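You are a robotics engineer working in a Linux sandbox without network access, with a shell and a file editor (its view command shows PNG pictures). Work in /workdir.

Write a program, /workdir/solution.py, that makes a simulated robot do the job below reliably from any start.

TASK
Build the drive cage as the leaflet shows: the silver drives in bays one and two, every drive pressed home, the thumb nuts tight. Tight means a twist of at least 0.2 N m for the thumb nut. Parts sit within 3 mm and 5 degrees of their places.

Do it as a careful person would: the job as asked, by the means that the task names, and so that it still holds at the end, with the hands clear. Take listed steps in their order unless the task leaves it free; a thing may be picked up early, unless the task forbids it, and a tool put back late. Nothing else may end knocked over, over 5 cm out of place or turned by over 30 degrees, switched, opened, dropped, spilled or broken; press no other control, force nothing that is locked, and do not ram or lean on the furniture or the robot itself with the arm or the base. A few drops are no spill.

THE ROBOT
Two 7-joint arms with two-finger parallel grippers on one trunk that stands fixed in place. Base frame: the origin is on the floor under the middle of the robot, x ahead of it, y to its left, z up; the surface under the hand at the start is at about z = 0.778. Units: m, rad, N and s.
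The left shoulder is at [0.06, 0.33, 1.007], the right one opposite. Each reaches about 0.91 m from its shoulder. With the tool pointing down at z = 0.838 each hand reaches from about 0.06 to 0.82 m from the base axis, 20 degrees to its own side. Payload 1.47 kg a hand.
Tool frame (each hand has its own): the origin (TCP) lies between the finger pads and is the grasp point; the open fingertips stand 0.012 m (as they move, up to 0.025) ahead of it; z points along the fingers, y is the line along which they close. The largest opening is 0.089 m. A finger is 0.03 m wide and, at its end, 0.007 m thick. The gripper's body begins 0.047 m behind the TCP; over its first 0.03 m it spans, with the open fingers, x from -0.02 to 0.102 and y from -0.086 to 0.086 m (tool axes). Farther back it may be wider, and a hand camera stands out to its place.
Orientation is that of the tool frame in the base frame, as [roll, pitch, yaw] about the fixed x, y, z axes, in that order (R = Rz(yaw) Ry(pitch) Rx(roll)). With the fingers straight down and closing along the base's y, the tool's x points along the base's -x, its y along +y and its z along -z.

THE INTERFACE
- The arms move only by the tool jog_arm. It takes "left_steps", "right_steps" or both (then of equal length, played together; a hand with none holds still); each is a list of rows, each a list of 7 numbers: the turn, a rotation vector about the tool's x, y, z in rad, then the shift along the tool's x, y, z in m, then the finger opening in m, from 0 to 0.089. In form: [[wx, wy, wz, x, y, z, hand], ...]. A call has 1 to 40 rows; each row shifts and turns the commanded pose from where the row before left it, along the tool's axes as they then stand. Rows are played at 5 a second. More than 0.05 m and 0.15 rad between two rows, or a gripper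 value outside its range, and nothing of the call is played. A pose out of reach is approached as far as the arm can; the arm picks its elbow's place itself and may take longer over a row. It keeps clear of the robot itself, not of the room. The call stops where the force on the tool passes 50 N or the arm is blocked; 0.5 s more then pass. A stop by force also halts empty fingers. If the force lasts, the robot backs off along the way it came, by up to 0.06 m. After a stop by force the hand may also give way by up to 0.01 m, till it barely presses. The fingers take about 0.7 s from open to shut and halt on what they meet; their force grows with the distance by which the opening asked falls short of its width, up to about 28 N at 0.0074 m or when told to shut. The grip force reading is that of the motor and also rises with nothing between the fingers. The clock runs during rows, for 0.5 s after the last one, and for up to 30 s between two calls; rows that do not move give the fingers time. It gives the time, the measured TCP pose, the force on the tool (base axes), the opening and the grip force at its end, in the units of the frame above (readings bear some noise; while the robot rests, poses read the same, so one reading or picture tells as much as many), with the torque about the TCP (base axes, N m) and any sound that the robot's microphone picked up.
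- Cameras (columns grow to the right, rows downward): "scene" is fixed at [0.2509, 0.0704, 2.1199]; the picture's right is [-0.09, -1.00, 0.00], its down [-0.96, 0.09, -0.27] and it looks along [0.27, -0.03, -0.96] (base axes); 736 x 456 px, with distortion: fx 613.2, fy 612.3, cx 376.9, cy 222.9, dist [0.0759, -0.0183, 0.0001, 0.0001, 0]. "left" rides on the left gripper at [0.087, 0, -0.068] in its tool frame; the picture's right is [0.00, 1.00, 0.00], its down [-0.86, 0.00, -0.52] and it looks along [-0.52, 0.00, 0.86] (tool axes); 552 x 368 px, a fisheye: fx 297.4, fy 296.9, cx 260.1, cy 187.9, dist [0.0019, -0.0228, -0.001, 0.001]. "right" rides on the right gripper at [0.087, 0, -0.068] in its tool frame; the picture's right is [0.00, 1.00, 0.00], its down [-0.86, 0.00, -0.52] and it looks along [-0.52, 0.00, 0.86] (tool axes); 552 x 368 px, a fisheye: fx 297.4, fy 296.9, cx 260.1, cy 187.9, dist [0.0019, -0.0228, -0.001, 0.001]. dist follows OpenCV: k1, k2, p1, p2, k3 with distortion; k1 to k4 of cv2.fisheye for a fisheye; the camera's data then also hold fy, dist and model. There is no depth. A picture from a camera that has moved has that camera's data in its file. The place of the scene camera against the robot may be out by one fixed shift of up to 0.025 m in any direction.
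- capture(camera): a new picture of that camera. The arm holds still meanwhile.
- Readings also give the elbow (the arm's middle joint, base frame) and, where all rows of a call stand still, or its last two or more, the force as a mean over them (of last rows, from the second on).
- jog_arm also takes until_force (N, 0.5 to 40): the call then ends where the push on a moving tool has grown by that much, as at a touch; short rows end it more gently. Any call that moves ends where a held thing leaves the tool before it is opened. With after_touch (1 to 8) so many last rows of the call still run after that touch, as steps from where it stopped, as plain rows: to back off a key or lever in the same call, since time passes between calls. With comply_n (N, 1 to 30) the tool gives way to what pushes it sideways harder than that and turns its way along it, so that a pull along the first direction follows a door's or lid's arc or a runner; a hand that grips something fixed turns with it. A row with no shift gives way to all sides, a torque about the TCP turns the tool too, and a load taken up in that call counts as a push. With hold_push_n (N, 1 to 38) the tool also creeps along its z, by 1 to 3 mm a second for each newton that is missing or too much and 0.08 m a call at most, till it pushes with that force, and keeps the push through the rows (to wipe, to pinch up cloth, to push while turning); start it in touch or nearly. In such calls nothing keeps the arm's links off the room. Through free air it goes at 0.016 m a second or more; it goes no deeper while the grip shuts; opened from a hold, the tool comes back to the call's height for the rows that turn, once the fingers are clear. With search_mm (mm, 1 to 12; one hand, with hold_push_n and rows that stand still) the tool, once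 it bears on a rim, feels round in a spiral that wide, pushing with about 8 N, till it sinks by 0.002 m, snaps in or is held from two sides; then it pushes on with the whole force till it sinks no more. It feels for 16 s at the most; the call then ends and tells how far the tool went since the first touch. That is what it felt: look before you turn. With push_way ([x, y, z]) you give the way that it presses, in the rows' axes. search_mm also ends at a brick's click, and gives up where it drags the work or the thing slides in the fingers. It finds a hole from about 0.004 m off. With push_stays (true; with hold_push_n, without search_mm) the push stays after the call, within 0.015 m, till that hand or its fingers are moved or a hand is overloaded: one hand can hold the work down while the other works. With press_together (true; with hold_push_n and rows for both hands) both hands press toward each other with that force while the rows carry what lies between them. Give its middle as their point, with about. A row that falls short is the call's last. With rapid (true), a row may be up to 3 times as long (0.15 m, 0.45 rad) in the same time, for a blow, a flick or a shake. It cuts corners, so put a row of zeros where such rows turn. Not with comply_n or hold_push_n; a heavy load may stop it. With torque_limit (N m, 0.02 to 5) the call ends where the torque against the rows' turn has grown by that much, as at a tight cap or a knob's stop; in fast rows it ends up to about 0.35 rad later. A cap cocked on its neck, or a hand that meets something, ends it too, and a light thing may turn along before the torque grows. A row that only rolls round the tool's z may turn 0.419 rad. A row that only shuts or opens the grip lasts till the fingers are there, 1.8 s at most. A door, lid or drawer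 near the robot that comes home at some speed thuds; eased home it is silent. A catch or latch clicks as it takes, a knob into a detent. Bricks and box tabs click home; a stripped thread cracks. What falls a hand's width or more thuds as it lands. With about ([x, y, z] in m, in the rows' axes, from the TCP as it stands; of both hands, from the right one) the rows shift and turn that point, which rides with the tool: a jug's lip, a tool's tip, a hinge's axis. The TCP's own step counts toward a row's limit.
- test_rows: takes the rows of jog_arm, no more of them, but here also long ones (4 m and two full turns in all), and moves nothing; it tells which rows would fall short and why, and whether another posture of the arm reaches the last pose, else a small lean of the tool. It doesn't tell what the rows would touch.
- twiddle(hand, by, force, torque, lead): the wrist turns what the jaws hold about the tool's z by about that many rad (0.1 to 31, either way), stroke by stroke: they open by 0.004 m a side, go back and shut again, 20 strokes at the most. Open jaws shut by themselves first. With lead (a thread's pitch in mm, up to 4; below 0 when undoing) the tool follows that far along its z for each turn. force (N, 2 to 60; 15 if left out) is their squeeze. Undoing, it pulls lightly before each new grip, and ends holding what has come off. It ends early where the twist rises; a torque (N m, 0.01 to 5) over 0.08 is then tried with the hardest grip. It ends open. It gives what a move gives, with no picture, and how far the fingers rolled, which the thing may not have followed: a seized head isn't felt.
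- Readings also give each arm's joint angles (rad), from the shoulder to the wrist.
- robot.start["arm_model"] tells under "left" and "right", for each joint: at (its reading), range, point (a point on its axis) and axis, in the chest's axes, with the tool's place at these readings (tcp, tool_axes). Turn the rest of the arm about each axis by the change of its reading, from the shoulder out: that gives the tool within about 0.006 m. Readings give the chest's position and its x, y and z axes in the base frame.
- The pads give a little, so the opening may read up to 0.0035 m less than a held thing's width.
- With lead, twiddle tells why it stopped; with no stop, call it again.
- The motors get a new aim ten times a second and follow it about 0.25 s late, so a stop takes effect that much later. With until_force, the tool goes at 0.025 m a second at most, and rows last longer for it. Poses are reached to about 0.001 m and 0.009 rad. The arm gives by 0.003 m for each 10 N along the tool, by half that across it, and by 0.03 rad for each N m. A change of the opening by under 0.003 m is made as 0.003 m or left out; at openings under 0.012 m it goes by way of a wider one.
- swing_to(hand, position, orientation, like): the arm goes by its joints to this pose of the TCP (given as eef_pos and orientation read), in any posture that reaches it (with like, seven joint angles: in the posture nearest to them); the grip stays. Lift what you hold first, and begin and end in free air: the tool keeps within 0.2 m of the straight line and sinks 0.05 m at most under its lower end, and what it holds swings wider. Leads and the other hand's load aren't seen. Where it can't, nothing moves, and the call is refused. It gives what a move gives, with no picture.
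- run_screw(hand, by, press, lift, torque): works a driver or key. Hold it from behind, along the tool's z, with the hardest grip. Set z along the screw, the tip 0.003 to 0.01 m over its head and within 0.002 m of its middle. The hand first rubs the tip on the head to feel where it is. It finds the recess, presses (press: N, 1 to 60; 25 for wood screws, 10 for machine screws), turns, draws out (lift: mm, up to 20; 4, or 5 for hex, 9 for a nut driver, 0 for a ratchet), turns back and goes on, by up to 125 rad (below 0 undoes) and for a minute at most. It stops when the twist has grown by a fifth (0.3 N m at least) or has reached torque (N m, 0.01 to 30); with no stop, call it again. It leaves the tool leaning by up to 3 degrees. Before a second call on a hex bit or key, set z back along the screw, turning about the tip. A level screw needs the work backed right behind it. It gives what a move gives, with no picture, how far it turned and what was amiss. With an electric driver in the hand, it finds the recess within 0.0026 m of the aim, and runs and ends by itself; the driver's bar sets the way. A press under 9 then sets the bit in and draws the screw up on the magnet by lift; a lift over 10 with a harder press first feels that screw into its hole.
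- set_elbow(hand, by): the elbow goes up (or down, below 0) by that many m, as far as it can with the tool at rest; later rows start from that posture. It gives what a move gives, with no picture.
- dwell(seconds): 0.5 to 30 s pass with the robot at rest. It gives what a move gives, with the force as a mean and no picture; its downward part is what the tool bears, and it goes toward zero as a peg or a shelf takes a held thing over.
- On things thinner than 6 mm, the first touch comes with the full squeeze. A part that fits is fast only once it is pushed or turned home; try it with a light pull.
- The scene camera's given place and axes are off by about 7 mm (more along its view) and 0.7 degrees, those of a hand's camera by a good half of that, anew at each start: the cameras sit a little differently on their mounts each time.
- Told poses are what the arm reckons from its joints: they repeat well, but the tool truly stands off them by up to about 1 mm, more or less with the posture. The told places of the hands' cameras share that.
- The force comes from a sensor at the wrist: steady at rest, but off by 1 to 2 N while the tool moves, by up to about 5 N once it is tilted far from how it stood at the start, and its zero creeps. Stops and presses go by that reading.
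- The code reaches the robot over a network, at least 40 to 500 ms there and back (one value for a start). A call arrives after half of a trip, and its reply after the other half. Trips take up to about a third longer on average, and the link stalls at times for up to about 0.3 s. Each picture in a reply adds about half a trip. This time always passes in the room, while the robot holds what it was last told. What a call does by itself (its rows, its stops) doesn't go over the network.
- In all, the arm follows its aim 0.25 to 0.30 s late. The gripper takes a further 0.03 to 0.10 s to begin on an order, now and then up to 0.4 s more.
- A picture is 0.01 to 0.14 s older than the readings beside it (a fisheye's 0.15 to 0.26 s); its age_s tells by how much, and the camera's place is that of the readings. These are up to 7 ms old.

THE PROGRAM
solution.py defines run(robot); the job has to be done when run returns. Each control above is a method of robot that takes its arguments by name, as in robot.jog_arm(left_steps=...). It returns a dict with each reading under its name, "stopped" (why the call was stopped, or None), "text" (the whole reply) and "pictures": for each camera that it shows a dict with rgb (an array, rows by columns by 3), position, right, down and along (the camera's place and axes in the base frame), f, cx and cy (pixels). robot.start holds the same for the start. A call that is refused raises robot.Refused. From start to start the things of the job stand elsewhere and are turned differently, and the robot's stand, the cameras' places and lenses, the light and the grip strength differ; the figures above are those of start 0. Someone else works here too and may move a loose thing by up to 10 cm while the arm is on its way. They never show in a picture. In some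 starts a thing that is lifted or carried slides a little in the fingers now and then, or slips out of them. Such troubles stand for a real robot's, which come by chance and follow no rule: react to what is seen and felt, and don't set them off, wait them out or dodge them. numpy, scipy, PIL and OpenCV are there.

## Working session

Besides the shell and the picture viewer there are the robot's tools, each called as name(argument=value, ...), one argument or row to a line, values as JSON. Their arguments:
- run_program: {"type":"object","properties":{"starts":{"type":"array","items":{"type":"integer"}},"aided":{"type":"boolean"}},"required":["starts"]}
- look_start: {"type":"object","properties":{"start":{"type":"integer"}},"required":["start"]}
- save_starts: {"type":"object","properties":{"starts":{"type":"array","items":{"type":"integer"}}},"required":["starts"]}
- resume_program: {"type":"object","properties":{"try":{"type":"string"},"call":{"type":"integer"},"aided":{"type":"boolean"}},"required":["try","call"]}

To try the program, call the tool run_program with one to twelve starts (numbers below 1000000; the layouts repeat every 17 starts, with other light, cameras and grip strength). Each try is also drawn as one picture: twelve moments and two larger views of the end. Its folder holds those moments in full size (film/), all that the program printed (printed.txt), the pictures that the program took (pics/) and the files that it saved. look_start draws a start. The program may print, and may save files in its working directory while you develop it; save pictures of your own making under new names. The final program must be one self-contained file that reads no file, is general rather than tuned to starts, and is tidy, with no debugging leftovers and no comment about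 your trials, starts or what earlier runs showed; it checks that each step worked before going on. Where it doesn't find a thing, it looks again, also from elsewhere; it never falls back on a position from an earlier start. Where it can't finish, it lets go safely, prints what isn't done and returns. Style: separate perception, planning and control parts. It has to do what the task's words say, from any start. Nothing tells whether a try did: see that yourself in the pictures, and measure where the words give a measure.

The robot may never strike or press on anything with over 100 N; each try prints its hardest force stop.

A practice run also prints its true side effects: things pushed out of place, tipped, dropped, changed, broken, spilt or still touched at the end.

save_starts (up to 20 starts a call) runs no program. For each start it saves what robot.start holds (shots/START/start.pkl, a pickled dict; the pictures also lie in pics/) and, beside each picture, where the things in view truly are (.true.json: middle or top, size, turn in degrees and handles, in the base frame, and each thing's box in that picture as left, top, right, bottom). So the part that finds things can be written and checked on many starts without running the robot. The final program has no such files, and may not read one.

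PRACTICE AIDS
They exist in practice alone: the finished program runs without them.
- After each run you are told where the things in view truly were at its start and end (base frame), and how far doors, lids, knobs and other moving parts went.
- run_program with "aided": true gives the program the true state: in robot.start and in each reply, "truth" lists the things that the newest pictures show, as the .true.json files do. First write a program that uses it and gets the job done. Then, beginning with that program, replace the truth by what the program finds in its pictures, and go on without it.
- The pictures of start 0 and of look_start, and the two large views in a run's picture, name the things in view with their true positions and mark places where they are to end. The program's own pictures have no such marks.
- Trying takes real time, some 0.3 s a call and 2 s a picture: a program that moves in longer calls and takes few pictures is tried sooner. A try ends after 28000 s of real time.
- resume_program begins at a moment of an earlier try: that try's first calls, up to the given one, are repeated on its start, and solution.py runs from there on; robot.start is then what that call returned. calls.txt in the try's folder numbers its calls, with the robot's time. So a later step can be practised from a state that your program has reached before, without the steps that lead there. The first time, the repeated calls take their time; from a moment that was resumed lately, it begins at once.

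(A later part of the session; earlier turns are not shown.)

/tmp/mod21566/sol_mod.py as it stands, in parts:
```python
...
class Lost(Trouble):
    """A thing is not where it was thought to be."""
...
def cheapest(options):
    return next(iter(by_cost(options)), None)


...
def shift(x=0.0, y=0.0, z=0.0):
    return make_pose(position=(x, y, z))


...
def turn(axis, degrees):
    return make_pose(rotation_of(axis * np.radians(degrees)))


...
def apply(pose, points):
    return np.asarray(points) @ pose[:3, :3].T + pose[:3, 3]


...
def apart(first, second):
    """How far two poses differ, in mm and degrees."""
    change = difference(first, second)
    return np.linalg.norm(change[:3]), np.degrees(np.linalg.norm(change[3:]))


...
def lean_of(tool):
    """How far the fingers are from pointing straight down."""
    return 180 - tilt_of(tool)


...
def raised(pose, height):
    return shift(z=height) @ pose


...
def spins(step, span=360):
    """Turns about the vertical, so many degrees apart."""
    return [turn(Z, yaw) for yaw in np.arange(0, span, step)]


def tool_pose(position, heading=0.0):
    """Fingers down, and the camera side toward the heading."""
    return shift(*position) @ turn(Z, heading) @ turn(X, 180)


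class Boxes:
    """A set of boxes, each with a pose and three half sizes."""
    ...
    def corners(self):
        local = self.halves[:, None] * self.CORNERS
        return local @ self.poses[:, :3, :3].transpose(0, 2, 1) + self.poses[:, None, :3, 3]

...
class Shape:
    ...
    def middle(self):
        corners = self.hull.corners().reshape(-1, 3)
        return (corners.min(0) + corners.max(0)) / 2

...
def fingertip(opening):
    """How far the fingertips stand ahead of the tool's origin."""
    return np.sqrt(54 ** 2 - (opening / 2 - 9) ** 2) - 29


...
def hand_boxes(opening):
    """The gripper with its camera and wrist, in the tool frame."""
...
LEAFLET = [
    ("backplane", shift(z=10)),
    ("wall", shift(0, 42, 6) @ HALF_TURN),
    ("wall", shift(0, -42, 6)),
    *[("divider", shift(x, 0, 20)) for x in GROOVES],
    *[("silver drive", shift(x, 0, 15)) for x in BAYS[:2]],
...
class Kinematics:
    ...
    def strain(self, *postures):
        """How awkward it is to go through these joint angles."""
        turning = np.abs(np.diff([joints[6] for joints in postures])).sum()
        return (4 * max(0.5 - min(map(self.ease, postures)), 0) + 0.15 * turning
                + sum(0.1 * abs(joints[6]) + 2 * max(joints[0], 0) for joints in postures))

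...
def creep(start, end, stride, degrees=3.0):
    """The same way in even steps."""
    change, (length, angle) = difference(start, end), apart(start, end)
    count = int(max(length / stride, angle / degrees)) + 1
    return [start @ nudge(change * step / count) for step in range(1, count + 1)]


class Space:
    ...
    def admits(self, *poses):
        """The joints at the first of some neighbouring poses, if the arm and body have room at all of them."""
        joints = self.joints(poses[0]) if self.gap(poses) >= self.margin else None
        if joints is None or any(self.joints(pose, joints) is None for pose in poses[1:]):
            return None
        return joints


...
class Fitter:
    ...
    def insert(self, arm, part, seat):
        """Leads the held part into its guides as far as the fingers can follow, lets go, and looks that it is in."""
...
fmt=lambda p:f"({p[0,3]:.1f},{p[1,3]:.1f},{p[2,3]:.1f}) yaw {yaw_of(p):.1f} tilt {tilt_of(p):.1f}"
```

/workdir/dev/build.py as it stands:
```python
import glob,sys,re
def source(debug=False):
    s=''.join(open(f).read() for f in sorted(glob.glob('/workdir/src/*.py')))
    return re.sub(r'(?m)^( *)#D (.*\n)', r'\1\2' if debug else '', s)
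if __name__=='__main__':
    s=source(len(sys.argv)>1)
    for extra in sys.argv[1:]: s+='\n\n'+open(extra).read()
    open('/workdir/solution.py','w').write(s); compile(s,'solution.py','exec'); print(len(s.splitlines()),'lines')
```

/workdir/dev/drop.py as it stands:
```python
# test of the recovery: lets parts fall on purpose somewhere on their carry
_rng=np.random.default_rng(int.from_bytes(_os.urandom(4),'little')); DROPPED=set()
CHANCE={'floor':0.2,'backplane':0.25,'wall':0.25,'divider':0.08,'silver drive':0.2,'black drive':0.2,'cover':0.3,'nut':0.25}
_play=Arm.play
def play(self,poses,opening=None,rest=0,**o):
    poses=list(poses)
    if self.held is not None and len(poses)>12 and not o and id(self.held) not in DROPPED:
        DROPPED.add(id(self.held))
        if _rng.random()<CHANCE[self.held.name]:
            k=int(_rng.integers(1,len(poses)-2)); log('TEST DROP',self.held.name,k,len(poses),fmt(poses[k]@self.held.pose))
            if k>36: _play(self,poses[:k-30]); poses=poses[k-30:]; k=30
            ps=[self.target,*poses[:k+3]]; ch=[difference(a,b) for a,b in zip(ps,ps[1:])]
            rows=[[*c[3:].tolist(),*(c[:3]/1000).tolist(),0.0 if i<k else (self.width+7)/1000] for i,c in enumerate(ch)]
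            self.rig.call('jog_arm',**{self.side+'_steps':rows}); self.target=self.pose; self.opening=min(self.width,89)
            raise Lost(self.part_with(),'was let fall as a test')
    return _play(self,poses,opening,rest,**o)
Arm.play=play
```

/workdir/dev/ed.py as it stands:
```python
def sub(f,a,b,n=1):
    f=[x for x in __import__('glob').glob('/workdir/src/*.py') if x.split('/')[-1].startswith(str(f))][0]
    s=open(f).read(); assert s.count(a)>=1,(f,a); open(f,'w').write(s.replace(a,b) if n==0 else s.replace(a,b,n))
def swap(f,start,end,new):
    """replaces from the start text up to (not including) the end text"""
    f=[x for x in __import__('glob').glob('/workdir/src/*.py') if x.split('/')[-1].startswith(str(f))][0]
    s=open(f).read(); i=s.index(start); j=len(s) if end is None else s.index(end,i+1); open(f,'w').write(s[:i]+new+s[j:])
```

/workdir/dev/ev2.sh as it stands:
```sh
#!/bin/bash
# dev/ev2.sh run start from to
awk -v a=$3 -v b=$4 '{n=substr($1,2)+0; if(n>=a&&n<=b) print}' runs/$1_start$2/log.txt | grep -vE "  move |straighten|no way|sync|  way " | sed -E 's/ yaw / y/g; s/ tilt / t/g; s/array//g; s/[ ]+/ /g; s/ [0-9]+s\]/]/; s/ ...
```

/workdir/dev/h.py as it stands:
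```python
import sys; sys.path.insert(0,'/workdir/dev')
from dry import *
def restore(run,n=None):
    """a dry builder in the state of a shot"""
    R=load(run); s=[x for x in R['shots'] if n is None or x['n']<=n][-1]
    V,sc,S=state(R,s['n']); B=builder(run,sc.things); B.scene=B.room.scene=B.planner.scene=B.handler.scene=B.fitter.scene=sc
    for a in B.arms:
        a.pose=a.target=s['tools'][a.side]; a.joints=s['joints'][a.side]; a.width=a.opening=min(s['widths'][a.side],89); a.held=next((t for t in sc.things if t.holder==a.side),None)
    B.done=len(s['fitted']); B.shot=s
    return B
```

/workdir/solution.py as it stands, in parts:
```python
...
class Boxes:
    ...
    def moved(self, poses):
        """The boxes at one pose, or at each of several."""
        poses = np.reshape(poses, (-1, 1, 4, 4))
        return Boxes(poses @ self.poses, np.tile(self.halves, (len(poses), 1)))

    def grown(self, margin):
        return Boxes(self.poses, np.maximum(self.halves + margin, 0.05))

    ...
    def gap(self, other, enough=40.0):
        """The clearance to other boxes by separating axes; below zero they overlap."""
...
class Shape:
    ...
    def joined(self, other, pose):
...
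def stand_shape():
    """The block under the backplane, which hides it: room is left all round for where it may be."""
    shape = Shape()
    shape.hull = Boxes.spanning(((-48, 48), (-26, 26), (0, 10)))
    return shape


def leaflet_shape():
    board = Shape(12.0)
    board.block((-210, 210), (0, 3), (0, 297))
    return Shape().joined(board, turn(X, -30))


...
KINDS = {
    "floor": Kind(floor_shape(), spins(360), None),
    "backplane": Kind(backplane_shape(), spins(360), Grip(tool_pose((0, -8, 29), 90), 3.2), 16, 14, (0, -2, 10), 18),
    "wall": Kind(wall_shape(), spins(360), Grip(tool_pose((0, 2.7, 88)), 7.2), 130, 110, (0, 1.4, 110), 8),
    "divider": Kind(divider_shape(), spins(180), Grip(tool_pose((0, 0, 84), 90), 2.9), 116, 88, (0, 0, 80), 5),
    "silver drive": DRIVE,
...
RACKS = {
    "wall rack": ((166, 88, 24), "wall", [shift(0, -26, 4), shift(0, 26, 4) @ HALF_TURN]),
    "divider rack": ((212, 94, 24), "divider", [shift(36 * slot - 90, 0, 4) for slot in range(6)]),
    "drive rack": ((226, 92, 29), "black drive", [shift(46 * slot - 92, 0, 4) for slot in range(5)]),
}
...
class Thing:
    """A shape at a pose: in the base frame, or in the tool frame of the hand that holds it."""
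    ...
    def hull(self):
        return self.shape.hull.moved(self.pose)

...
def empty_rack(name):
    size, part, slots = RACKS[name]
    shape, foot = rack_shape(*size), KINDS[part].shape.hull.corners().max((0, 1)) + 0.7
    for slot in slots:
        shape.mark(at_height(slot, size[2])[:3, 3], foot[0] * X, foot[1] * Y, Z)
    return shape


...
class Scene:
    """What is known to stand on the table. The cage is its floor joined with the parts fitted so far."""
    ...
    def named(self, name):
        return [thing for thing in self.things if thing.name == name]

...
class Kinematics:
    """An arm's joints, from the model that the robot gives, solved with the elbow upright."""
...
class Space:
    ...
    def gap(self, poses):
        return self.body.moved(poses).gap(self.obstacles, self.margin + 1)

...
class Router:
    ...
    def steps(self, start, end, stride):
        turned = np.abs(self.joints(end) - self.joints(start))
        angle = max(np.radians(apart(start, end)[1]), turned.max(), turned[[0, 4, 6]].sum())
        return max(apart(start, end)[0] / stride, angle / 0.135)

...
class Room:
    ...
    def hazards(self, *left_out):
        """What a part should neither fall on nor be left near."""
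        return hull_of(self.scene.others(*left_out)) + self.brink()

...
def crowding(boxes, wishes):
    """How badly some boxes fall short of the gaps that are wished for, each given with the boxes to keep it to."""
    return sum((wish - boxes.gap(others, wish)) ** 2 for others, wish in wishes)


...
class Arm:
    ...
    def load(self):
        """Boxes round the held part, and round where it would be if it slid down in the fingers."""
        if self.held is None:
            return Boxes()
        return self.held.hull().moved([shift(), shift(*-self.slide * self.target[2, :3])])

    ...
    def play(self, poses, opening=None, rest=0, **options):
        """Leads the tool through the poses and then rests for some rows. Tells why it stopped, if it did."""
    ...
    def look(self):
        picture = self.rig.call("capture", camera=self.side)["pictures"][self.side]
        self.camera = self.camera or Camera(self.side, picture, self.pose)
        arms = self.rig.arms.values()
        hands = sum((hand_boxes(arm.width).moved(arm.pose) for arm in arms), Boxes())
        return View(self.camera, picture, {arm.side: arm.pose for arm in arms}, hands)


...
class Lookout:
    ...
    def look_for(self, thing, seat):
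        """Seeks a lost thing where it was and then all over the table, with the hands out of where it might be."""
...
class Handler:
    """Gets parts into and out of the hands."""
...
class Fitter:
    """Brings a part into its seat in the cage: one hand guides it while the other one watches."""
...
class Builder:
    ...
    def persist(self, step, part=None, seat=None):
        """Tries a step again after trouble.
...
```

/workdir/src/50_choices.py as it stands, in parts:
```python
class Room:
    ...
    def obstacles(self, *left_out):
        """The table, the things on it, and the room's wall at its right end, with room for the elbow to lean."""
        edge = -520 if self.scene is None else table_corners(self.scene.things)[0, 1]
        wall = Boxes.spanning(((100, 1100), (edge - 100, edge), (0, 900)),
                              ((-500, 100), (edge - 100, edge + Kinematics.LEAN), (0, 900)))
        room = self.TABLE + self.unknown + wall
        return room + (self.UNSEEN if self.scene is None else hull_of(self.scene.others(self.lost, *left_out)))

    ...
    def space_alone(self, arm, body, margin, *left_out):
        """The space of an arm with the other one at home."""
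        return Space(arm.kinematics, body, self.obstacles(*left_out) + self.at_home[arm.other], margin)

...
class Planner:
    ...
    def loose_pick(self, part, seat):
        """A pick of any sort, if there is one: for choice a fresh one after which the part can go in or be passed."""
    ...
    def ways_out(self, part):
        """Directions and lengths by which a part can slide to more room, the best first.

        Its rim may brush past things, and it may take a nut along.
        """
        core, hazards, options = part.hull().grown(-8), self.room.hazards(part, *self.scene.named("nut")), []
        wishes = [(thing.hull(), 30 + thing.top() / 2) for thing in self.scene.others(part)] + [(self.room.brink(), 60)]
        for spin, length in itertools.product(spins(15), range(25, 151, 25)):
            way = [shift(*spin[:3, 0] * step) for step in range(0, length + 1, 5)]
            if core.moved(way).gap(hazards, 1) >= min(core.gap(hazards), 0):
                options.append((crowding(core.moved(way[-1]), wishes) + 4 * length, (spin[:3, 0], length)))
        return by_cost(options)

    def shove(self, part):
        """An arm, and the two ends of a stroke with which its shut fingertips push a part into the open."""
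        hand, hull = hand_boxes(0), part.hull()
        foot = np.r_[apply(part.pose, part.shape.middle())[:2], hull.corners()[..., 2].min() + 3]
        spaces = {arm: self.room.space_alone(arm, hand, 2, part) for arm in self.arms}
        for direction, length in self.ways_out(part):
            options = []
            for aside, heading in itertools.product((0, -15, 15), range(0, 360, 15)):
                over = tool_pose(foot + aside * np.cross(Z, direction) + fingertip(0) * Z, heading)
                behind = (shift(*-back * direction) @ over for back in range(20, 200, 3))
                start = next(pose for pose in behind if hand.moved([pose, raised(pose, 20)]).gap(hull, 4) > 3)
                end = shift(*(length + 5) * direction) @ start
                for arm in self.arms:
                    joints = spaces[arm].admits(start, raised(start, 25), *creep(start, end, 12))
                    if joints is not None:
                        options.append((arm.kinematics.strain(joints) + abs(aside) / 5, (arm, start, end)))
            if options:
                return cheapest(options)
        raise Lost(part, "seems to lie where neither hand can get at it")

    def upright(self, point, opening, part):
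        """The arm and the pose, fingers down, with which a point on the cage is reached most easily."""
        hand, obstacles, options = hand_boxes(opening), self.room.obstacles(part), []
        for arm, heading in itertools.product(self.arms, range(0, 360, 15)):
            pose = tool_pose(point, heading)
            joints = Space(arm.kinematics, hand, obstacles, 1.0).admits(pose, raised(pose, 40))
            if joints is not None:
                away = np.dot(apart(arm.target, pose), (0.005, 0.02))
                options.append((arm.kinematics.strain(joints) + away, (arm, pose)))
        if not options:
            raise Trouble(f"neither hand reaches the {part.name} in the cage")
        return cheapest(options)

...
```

```bash
cd /workdir; cat > /tmp/v.py <<'E'
import sys; sys.path.insert(0,'/workdir/dev')
from h import *
B=restore('runs/045_start400',354)
part=B.scene.things[1]; t=time.time()
for k in range(4):
    print([(round(float(np.degrees(np.arctan2(d[1],d[0])))),l) for d,l in B.planner.ways_out(part)])
    try: arm,*poses=B.planner.shove(part)
    except Lost as e: print(e); break
    print(arm.side,fmt(poses[0]),fmt(poses[-1]),time.time()-t)
    part.pose=shift(*(poses[1]-poses[0])[:2,3]*(1-4/apart(*poses)[0]))@part.pose
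    p=B.planner.loose_pick(part,LEAFLET[3][1]); print(p and (p.arm.side,fmt(p.pose),p.grip.width),time.time()-t)
    if p: break
B=restore('runs/047_start2',439); part=B.scene.things[1]
for k in range(12):
    p=B.planner.loose_pick(part,LEAFLET[3][1]); print(p and (p.arm.side,fmt(p.pose),p.grip.width))
    if not p: break
    B.planner.missed.append(p.pose)
E
python3 /tmp/v.py
```

```text
[(165, 150), (165, 125), (165, 100), (150, 25), (180, 25), (165, 25), (-45, 25), (15, 25), (165, 50), (165, 75), (0, 25), (-15, 25), (0, 50), (0, 75), (0, 100), (0, 125), (0, 150)]
left (531.9,155.0,27.2) yaw 0.0 tilt 180.0 (501.9,155.0,27.2) yaw 0.0 tilt 180.0 1.3602993488311768
None 4.041857004165649
[(150, 150), (165, 150), (150, 125), (165, 125), (150, 100), (165, 100), (165, 75), (150, 75), (150, 50), (135, 25), (-15, 25), (0, 25), (15, 25), (150, 25), (165, 25), (0, 50), (165, 50), (0, 75), (0, 100), (0, 125), (0, 150)]
left (387.8,169.8,27.2) yaw 0.0 tilt 180.0 (416.7,162.0,27.2) yaw 0.0 tilt 180.0 6.918976068496704
None 9.727250814437866
[(165, 150), (165, 125), (165, 100), (165, 25), (135, 25), (150, 50), (150, 25), (30, 25), (165, 50), (15, 25), (0, 25), (165, 75), (0, 50), (0, 75), (0, 100), (15, 50), (0, 125), (0, 150)]
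the divider seems to lie where neither hand can get at it
('left', '(467.8,131.1,18.8) yaw 3.1 tilt 180.0', np.float64(76.0))
('left', '(441.8,129.7,18.8) yaw 3.1 tilt 180.0', np.float64(76.0))
('left', '(467.8,131.1,18.8) yaw 3.1 tilt 180.0', np.float64(76.0))
('left', '(441.8,129.7,18.8) yaw 3.1 tilt 180.0', np.float64(76.0))
('left', '(467.8,131.1,17.4) yaw -86.9 tilt 180.0', np.float64(80.0))
('left', '(466.5,155.7,17.4) yaw -86.9 tilt 180.0', np.float64(80.0))
('left', '(469.1,106.4,17.4) yaw -86.9 tilt 180.0', np.float64(80.0))
('left', '(467.8,131.1,17.4) yaw -86.9 tilt 180.0', np.float64(80.0))
('left', '(466.5,155.7,17.4) yaw -86.9 tilt 180.0', np.float64(80.0))
('left', '(469.1,106.4,17.4) yaw -86.9 tilt 180.0', np.float64(80.0))
None
```

```bash
cd /workdir; ls dev; python3 - <<'E'
import sys; sys.path.insert(0,'/workdir/dev')
from ed import *
sub('50','itertools.product(spins(15), range(25, 151, 25))','itertools.product(spins(7.5), range(25, 151, 25))')
sub('50','itertools.product((0, -15, 15), range(0, 360, 15))','itertools.product((0, -8, 8, -16, 16), range(0, 360, 15))')
E
python3 /tmp/v.py | head -9 | cut -c1-250; sed -n 305,312p runs/045_start400/calls.txt; grep -n "347\]\|\[34[0-9] " runs/045_start400/log.txt | head -5
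```

```text
ba.py
build.py
cam.py
drop.py
dry.py
dry2.py
ed.py
ev.sh
ev2.sh
exlib.py
exp_ik.py
exp_nut.py
fit2.pkl
flat.py
h.py
ikfit.py
last_experiment.py
loc.py
mc.py
mont.py
mount2.pkl
off.py
ortho.py
rec.py
scenes.pkl
scenes.py
sl.py
stance.py
sur.py
[(165, 150), (172, 150), (165, 125), (172, 125), (172, 100), (165, 100), (-53, 25), (150, 25), (180, 25), (172, 25), (158, 25), (158, 50), (165, 25), (-45, 25), (23, 25), (15, 25), (165, 50), (172, 50), (-8, 25), (7, 25), (165, 75), (0, 25), (-15, 25
left (419.1,189.1,27.2) yaw 0.0 tilt 180.0 (437.4,165.3,27.2) yaw 0.0 tilt 180.0 3.2370409965515137
('left', '(488.8,146.0,19.9) yaw -103.1 tilt 175.5', np.float64(76.0)) 6.546524524688721
('left', '(467.8,131.1,18.8) yaw 3.1 tilt 180.0', np.float64(76.0))
('left', '(441.8,129.7,18.8) yaw 3.1 tilt 180.0', np.float64(76.0))
('left', '(467.8,131.1,18.8) yaw 3.1 tilt 180.0', np.float64(76.0))
('left', '(441.8,129.7,18.8) yaw 3.1 tilt 180.0', np.float64(76.0))
('left', '(467.8,131.1,17.4) yaw -86.9 tilt 180.0', np.float64(80.0))
('left', '(466.5,155.7,17.4) yaw -86.9 tilt 180.0', np.float64(80.0))
305 896.3 s jog_arm
306 897.2 s jog_arm
307 898.6 s jog_arm
308 901.1 s jog_arm
309 905.0 s jog_arm
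310 907.2 s jog_arm
311 908.1 s jog_arm
312 913.5 s jog_arm
265:[343 1029s]   move right (298.7,135.2,230.4) yaw 69.8 tilt 119.4 92 rows 11.8s err 0.3 [ 1.5 -0.1 -0.1  2.3 -1.5  0.8  1.5]
266:[346 1048s]   move right (497.8,79.0,323.7) yaw 138.1 tilt 141.1 76 rows 8.1s err 0.9 [ 0.6  0.4 -0.2  1.2  0.7  1.6 -1.9]
267:[347 1048s] LOCATE divider (471.8,158.2,186.9) yaw -98.1 tilt 0.2 9
268:[347 1048s]   confirm floor 0.39 [ 0.3  0.2  0.8  0.1 -0.1  0.1]
269:[347 1048s]   hint divider (471.7,77.6,39.5) yaw -99.3 tilt 1.4 0.05
```

```bash
cd /workdir; python3 - <<'E'
import sys; sys.path.insert(0,'/workdir/dev')
from ed import *
sub('50','''        core, hazards, options = part.hull().grown(-8), self.room.hazards(part, *self.scene.named("nut")), []
''','''        hull, hazards, options = part.hull(), self.room.hazards(part, *self.scene.named("nut")), []
''')
sub('50','''            if core.moved(way).gap(hazards, 1) >= min(core.gap(hazards), 0):
                options.append((crowding(core.moved(way[-1]), wishes) + 4 * length, (spin[:3, 0], length)))
''','''            if (hull.grown(-8).moved(way) + hull.grown(-1).moved(way[-1])).gap(hazards, 1) > 0:
                options.append((crowding(hull.moved(way[-1]), wishes) + 4 * length, (spin[:3, 0], length)))
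''')
E
python3 /tmp/v.py | head -5 | cut -c1-250
cat > dev/resume.py <<'E'
"""python3 dev/resume.py run call part_index [steps]: writes a solution.py that goes on from that call with that part lost"""
import sys,pickle,base64,subprocess
run,n,index=sys.argv[1],int(sys.argv[2]),int(sys.argv[3]); steps=int(sys.argv[4]) if len(sys.argv)>4 else 1
R=pickle.load(open(f'/workdir/runs/{run}/rec.pkl','rb')); s=[x for x in R['shots'] if x['n']>=n][0]
st=pickle.load(open(f"/workdir/shots/{int(run.split('start')[1])%17}/start.pkl",'rb')); st={k:v for k,v in st.items() if k!='pictures'}
blob=base64.b64encode(pickle.dumps((st,{k:s[k] for k in('mounts','things','fitted')}))).decode()
open('/tmp/res.py','w').write(f'''
import base64 as _b
_ST,_S=_pickle.loads(_b.b64decode("{blob}"))
def shape_of(n): return stand_shape() if n=='stand' else empty_rack(n) if n in RACKS else leaflet_shape() if n=='leaflet' else KINDS[n].shape
_kin=Kinematics.__init__
def kin(self,start,side): _kin(self,start if 'arm_model' in start else _ST,side)
Kinematics.__init__=kin
def build(self):
    for a in self.arms:
        a.play([],rest=2); a.look(); a.camera.pose=_S['mounts'][a.side]
    scene=self.room.scene=Scene([Thing(n,shape_of(n),p) for n,p,h in _S['things']])
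    for n,seat in _S['fitted']: scene.cage.shape=scene.cage.shape.joined(shape_of(n),seat); scene.fitted.append((n,seat))
    self.handler=Handler(self.motion); fitter=Fitter(self.handler); self.steps=self.steps[len(_S['fitted']):][:{steps}]
    part=scene.things[{index}]; self.lookout.look_for(part,self.steps[0][1])
    while self.steps:
        name,seat=self.steps[0]; part=part or min(scene.named(name), key=lambda part: apart(part.pose, scene.cage.pose)[0])
        self.persist(functools.partial(fitter.fit,part,seat),part,seat); del self.steps[0]; part=None
Builder.build=build
''')
subprocess.run(['python3','/workdir/dev/build.py','/workdir/dev/rec.py','/tmp/res.py'])
E
python3 dev/resume.py 045_start400 349 1; sed -n 346,350p runs/045_start400/calls.txt
```

```text
[(165, 150), (172, 150), (172, 125), (165, 125), (172, 100), (165, 100), (165, 25), (172, 75), (165, 50), (165, 75), (-8, 75), (-8, 100), (-8, 125), (0, 50), (0, 75), (0, 100)]
the divider seems to lie where neither hand can get at it
('left', '(467.8,131.1,18.8) yaw 3.1 tilt 180.0', np.float64(76.0))
('left', '(441.8,129.7,18.8) yaw 3.1 tilt 180.0', np.float64(76.0))
('left', '(467.8,131.1,18.8) yaw 3.1 tilt 180.0', np.float64(76.0))
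2637 lines
346 1047.5 s jog_arm
347 1047.7 s capture
348 1069.5 s jog_arm
349 1070.5 s jog_arm
350 1075.9 s jog_arm
```

resume_program(
  try="045_start400",
  call=346,
)

```text
start 400: the program ran to its end; ended at 2786 s after 434 calls; force stops 0; side effects: none; picture: runs/048_start400/film.png
truly, at the start (base frame, m): cage floor middle [0.523, 0.045, 0.843], turned 170.0 degrees; backplane middle [0.662, 0.045, 0.793], turned -88.0 degrees; grooved wall middle [0.604, -0.145, 0.837], turned -90.0 degrees; grooved wall middle [0.656, -0.145, 0.837], turned 90.0 degrees; divider middle [0.49, 0.385, 0.822], turned -90.0 degrees; divider middle [0.49, 0.349, 0.822], turned -90.0 degrees; divider middle [0.49, 0.313, 0.822], turned -90.0 degrees; divider middle [0.49, 0.277, 0.822], turned -90.0 degrees; divider middle [0.49, 0.241, 0.822], turned -90.0 degrees; divider middle [0.49, 0.205, 0.822], turned -90.0 degrees; cage cover middle [0.438, -0.196, 0.792], turned 78.0 degrees; flash drive middle [0.615, 0.249, 0.832], turned -90.0 degrees; flash drive middle [0.615, 0.387, 0.832], turned -90.0 degrees; disk drive middle [0.615, 0.203, 0.832], turned -90.0 degrees; disk drive middle [0.615, 0.295, 0.832], turned -90.0 degrees; disk drive middle [0.615, 0.341, 0.832], turned -90.0 degrees
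truly, at the end (base frame, m): cage floor middle [0.465, 0.029, 0.843], turned -98.0 degrees; backplane middle [0.465, 0.029, 0.793], turned -98.0 degrees; grooved wall middle [0.507, 0.023, 0.839], turned 82.0 degrees; grooved wall middle [0.423, 0.034, 0.839], turned -98.0 degrees; divider middle [0.49, 0.313, 0.822], turned -90.0 degrees; divider middle [0.49, 0.277, 0.822], turned -90.0 degrees; divider middle [0.49, 0.241, 0.822], turned -90.0 degrees; divider middle [0.467, 0.141, 0.783], turned -98.0 degrees; cage cover middle [0.438, -0.196, 0.792], turned 78.0 degrees; flash drive middle [0.615, 0.249, 0.832], turned -90.0 degrees; flash drive middle [0.615, 0.387, 0.832], turned -90.0 degrees; disk drive middle [0.615, 0.203, 0.832], turned -90.0 degrees; disk drive middle [0.615, 0.295, 0.832], turned -90.0 degrees; disk drive middle [0.615, 0.341, 0.832], turned -90.0 degrees; thumb nut middle [0.697, -0.298, 0.785], turned -20.0 degrees; thumb nut middle [0.359, 0.126, 0.785], turned 73.0 degrees
Trying again: the divider seems to lie where neither hand can get at it.
Trying again: the divider seems to lie where neither hand can get at it.
Trying again: the divider seems to lie where neither hand can get at it.
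Trying again: the divider seems to lie where neither hand can get at it.
Trying again: the divider seems to lie where neither hand can get at it.
Trying again: the divider seems to lie where neither hand can get at it.
Trying again: the divider seems to lie where neither hand can get at it.
Trying again: the divider seems to lie where neither hand can get at it.
Trying again: the divider seems to lie where neither hand can get at it.
Trying again: the divider seems to lie where neither hand can get at it.
Trying again: the divider seems to lie where neither hand can get at it.
Trying again: the divider seems to lie where neither hand can get at it.
Stopping: no further try is left. Not fitted: divider (1).
```

```bash
cd /workdir; cat > /tmp/v.py <<'E'
import sys; sys.path.insert(0,'/workdir/dev')
from h import *
B=restore('runs/045_start400',354)
part=B.scene.things[1]; t=time.time(); hull=part.hull(); hand=hand_boxes(0); O=B.room.obstacles(part); O=Boxes(O.poses[1:],O.halves[1:])
foot=np.r_[apply(part.pose, part.shape.middle())[:2], 3]
for d,l in B.planner.ways_out(part):
    best=[]
    for aside,h,(ax,le) in itertools.product((0,-8,8,-16,16),range(0,360,30),((0,0),(0,15),(0,-15),(1,15),(1,-15))):
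        over=tool_pose(foot+aside*np.cross(Z,d),h)@turn((X,Y)[ax],le); over=raised(over,3-hand.moved(over).corners()[...,2].min())
        start=next(p for p in (shift(*-b*d)@over for b in range(45,200,3)) if hand.moved([p,raised(p,20)]).gap(hull,4)>3)
        end=shift(*(l+5)*d)@start
        best.append((round(float(hand.moved([start,*creep(start,end,12)]).gap(O,10)),1),aside,h,ax,le))
    best.sort(reverse=True); print(round(np.degrees(np.arctan2(d[1],d[0]))),l,best[:3],[b for b in best if b[4]==0][0])
E
python3 /tmp/v.py
```

```text
165 150 [(3.3, -16, 180, 0, 15), (2.0, -16, 0, 0, -15), (0.9, -16, 330, 0, -15)] (-5.3, -16, 180, 0, 0)
172 150 [(3.4, -8, 180, 0, 15), (3.4, -8, 0, 0, -15), (2.3, -16, 0, 0, -15)] (-0.8, -16, 180, 0, 0)
172 125 [(3.4, -8, 180, 0, 15), (3.4, -8, 0, 0, -15), (2.4, -16, 0, 0, -15)] (-0.8, -16, 180, 0, 0)
165 125 [(2.3, -16, 180, 0, 15), (2.1, -16, 0, 0, -15), (0.9, -16, 330, 0, -15)] (-5.3, -16, 180, 0, 0)
172 100 [(3.4, -8, 180, 0, 15), (3.4, -8, 0, 0, -15), (2.5, -16, 0, 0, -15)] (-0.8, -16, 180, 0, 0)
165 100 [(4.1, -16, 180, 0, 15), (2.3, -16, 0, 0, -15), (0.9, -16, 330, 0, -15)] (-5.3, -16, 180, 0, 0)
165 25 [(4.2, -16, 180, 0, 15), (4.2, -16, 0, 0, -15), (0.9, -16, 330, 0, -15)] (-5.3, -16, 180, 0, 0)
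172 75 [(3.5, -8, 180, 0, 15), (3.5, -8, 0, 0, -15), (2.6, -16, 0, 0, -15)] (-0.8, -16, 180, 0, 0)
165 50 [(4.2, -16, 180, 0, 15), (3.1, -16, 0, 0, -15), (0.9, -16, 330, 0, -15)] (-5.3, -16, 180, 0, 0)
165 75 [(4.2, -16, 180, 0, 15), (2.6, -16, 0, 0, -15), (0.9, -16, 330, 0, -15)] (-5.3, -16, 180, 0, 0)
-8 75 [(8.2, 16, 180, 0, 15), (4.7, 16, 330, 0, -15), (4.7, 16, 150, 0, 15)] (-0.8, 16, 180, 0, 0)
-8 100 [(7.8, 16, 180, 0, 15), (3.4, 8, 180, 0, 15), (3.4, 8, 0, 0, -15)] (-0.8, 16, 180, 0, 0)
-8 125 [(3.4, 8, 180, 0, 15), (3.4, 8, 0, 0, -15), (2.1, 16, 0, 0, -15)] (-0.8, 16, 180, 0, 0)
0 50 [(7.8, 16, 180, 0, 15), (7.1, 16, 120, 1, -15), (3.8, 16, 150, 0, 15)] (-1.3, 16, 180, 0, 0)
0 75 [(7.8, 16, 180, 0, 15), (3.8, 16, 150, 0, 15), (2.4, 16, 210, 0, 15)] (-1.3, 16, 180, 0, 0)
0 100 [(6.5, 16, 180, 0, 15), (2.1, 16, 0, 0, -15), (-0.2, 8, 180, 0, 15)] (-1.3, 16, 180, 0, 0)
```

```bash
cd /workdir; python3 - <<'E'
import sys; sys.path.insert(0,'/workdir/dev')
from ed import *
swap('50','    def shove(self','    def upright(self','''    def shove(self, part):
        """An arm, and the two ends of a stroke with which its shut fingertips push a part into the open."""
        hand, hull = hand_boxes(0), part.hull()
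        foot = np.r_[apply(part.pose, part.shape.middle())[:2], hull.corners()[..., 2].min() + 3]
        leans = [shift()] + [turn(axis, angle) for axis in (X, Y) for angle in (-15, 15)]
        tips = [tool_pose((0, 0, 0), heading) @ lean @ shift(z=-fingertip(0))
                for heading in range(0, 360, 30) for lean in leans]
        tips = [raised(pose, -hand.moved(pose).corners()[..., 2].min()) for pose in tips]
        spaces = {arm: self.room.space_alone(arm, hand, 2, part) for arm in self.arms}
        for direction, length in self.ways_out(part)[:40]:
            options = []
            for aside, pose in itertools.product((0, -8, 8, -16, 16), tips):
                spots = foot + aside * np.cross(Z, direction) - np.arange(20, 200, 3)[:, None] * direction
                behind = (shift(*spot) @ pose for spot in spots)
                start = next(pose for pose in behind if hand.moved([pose, raised(pose, 20)]).gap(hull, 4) > 3)
                end = shift(*(length + 5) * direction) @ start
                options += [(arm.kinematics.strain(joints) + abs(aside) / 5 + lean_of(pose) / 10, (arm, start, end))
                            for arm, space in spaces.items()
                            if (joints := space.admits(start, raised(start, 25), *creep(start, end, 12))) is not None]
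            if options:
                return cheapest(options)
        raise Lost(part, "seems to lie where neither hand can get at it")

''')
E
cat > /tmp/v.py <<'E'
import sys; sys.path.insert(0,'/workdir/dev')
from h import *
B=restore('runs/045_start400',354)
part=B.scene.things[1]; t=time.time()
for k in range(4):
    try: arm,*poses=B.planner.shove(part)
    except Lost as e: print(e); break
    print(arm.side,fmt(poses[0]),fmt(poses[-1]),time.time()-t)
    part.pose=shift(*(poses[1]-poses[0])[:2,3]*(1-4/apart(*poses)[0]))@part.pose
    p=B.planner.loose_pick(part,LEAFLET[3][1]); print(p and (p.arm.side,fmt(p.pose),p.grip.width),time.time()-t)
    if p: break
E
python3 /tmp/v.py; sed -i 's/^Builder.build=build/Builder.build=build; Builder.TRIES=4/' dev/resume.py; python3 dev/resume.py 045_start400 349 1
```

```text
left (525.9,138.7,28.2) yaw 0.0 tilt 165.0 (376.2,178.9,28.2) yaw 0.0 tilt 165.0 1.0669419765472412
('left', '(321.2,180.3,20.6) yaw 76.9 tilt 175.5', np.float64(76.0)) 2.8697285652160645
2640 lines
```

resume_program(
  try="045_start400",
  call=346,
)

```text
start 400: the program ran to its end; ended at 1732 s after 240 calls; force stops 0; side effects: none; picture: runs/049_start400/film.png
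truly, at the start (base frame, m): cage floor middle [0.523, 0.045, 0.843], turned 170.0 degrees; backplane middle [0.662, 0.045, 0.793], turned -88.0 degrees; grooved wall middle [0.604, -0.145, 0.837], turned -90.0 degrees; grooved wall middle [0.656, -0.145, 0.837], turned 90.0 degrees; divider middle [0.49, 0.385, 0.822], turned -90.0 degrees; divider middle [0.49, 0.349, 0.822], turned -90.0 degrees; divider middle [0.49, 0.313, 0.822], turned -90.0 degrees; divider middle [0.49, 0.277, 0.822], turned -90.0 degrees; divider middle [0.49, 0.241, 0.822], turned -90.0 degrees; divider middle [0.49, 0.205, 0.822], turned -90.0 degrees; cage cover middle [0.438, -0.196, 0.792], turned 78.0 degrees; flash drive middle [0.615, 0.249, 0.832], turned -90.0 degrees; flash drive middle [0.615, 0.387, 0.832], turned -90.0 degrees; disk drive middle [0.615, 0.203, 0.832], turned -90.0 degrees; disk drive middle [0.615, 0.295, 0.832], turned -90.0 degrees; disk drive middle [0.615, 0.341, 0.832], turned -90.0 degrees
truly, at the end (base frame, m): cage floor middle [0.465, 0.029, 0.843], turned -98.0 degrees; backplane middle [0.465, 0.029, 0.793], turned -98.0 degrees; grooved wall middle [0.507, 0.023, 0.839], turned 82.0 degrees; grooved wall middle [0.423, 0.035, 0.839], turned -98.0 degrees; divider middle [0.49, 0.385, 0.822], turned -90.0 degrees; divider middle [0.49, 0.349, 0.822], turned -90.0 degrees; divider middle [0.49, 0.313, 0.822], turned -90.0 degrees; divider middle [0.49, 0.277, 0.822], turned -90.0 degrees; divider middle [0.49, 0.241, 0.822], turned -90.0 degrees; divider middle [0.471, 0.078, 0.838], turned -98.0 degrees; cage cover middle [0.438, -0.196, 0.792], turned 78.0 degrees; flash drive middle [0.615, 0.249, 0.832], turned -90.0 degrees; flash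 drive middle [0.615, 0.387, 0.832], turned -90.0 degrees; disk drive middle [0.615, 0.203, 0.832], turned -90.0 degrees; disk drive middle [0.615, 0.295, 0.832], turned -90.0 degrees; disk drive middle [0.615, 0.341, 0.832], turned -90.0 degrees
Trying again: the divider lay where neither hand could take it.
Trying again: the divider was missed by the fingers.
The cage is built, with its drives pressed home and its nuts tight.
```

```bash
cd /workdir; dev/ev2.sh 049 400 0 300 | grep -E "SHOVE|shoved|TROUBLE|FOUND|PART|HAND| at | grip |confirm div|STOP|heard"; cp -r src /tmp/src_v10
```

```text
[39] FOUND divider (475.9,179.0,1.1) y80.6 t85.4 0.62 ( ([466.9, 140.2, 4.3]),  None)
[43] confirm divider 0.67 [ 0.2 -0.3 -0.8 0. -0. 0. ]
[44] SHOVE left (525.9,138.9,27.6) y0.0 t165.0 (376.2,179.0,27.6) y0.0 t165.0 -3.048630684603097
[45] shoved (378.4,179.2,27.3) y0.1 t165.0 [ 2. -0.6 2.3]
[46] TROUBLE the divider lay where neither hand could take it
[94] FOUND divider (367.6,193.0,1.5) y-66.4 t90.0 0.63 ( ([372.4, 153.3, 1.5]),  None)
[94] PART divider left (372.4,153.3,18.8) y96.8 t180.0 76.0 88.0 True
[109] confirm divider 0.66 [-0.3 -0.7 -0.1 0.1 -0.1 0. ]
[111] TROUBLE the divider was missed by the fingers
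[150] FOUND divider (368.0,192.9,1.5) y-76.1 t90.0 0.65 ( ([372.8, 153.1, 1.5]),  None)
[150] PART divider left (369.7,179.0,18.8) y96.8 t180.0 76.0 88.0 True
[166] confirm divider 0.65 [-0.4 -0.1 -0.4 0.1 -0.1 -0. ]
[167] at [-0.6 1.2 4.2] True
[169] grip divider 76.30000000000001 [-0.5 -0.9 1.6]
[170] HAND OVER (296.9,30.6,134.6) y116.6 t127.8 (315.6,-31.1,166.9) y-0.0 t127.8
[175] confirm divider 0.68 [-1. 0. -0.3 0.1 0.2 -0. ]
[176] at [-0.4 0.9 -0.2] False
[178] grip divider 2.9 [ 1.3 1.6 -0.3]
```

```bash
cd /workdir; sed -i "s/^CHANCE=.*/CHANCE={'floor':0.15,'backplane':0.3,'wall':0.45,'divider':0.08,'silver drive':0.2,'black drive':0.2,'cover':0.35,'nut':0.12}/" dev/drop.py; python3 dev/build.py dev/rec.py dev/drop.py
```

```text
2639 lines
```

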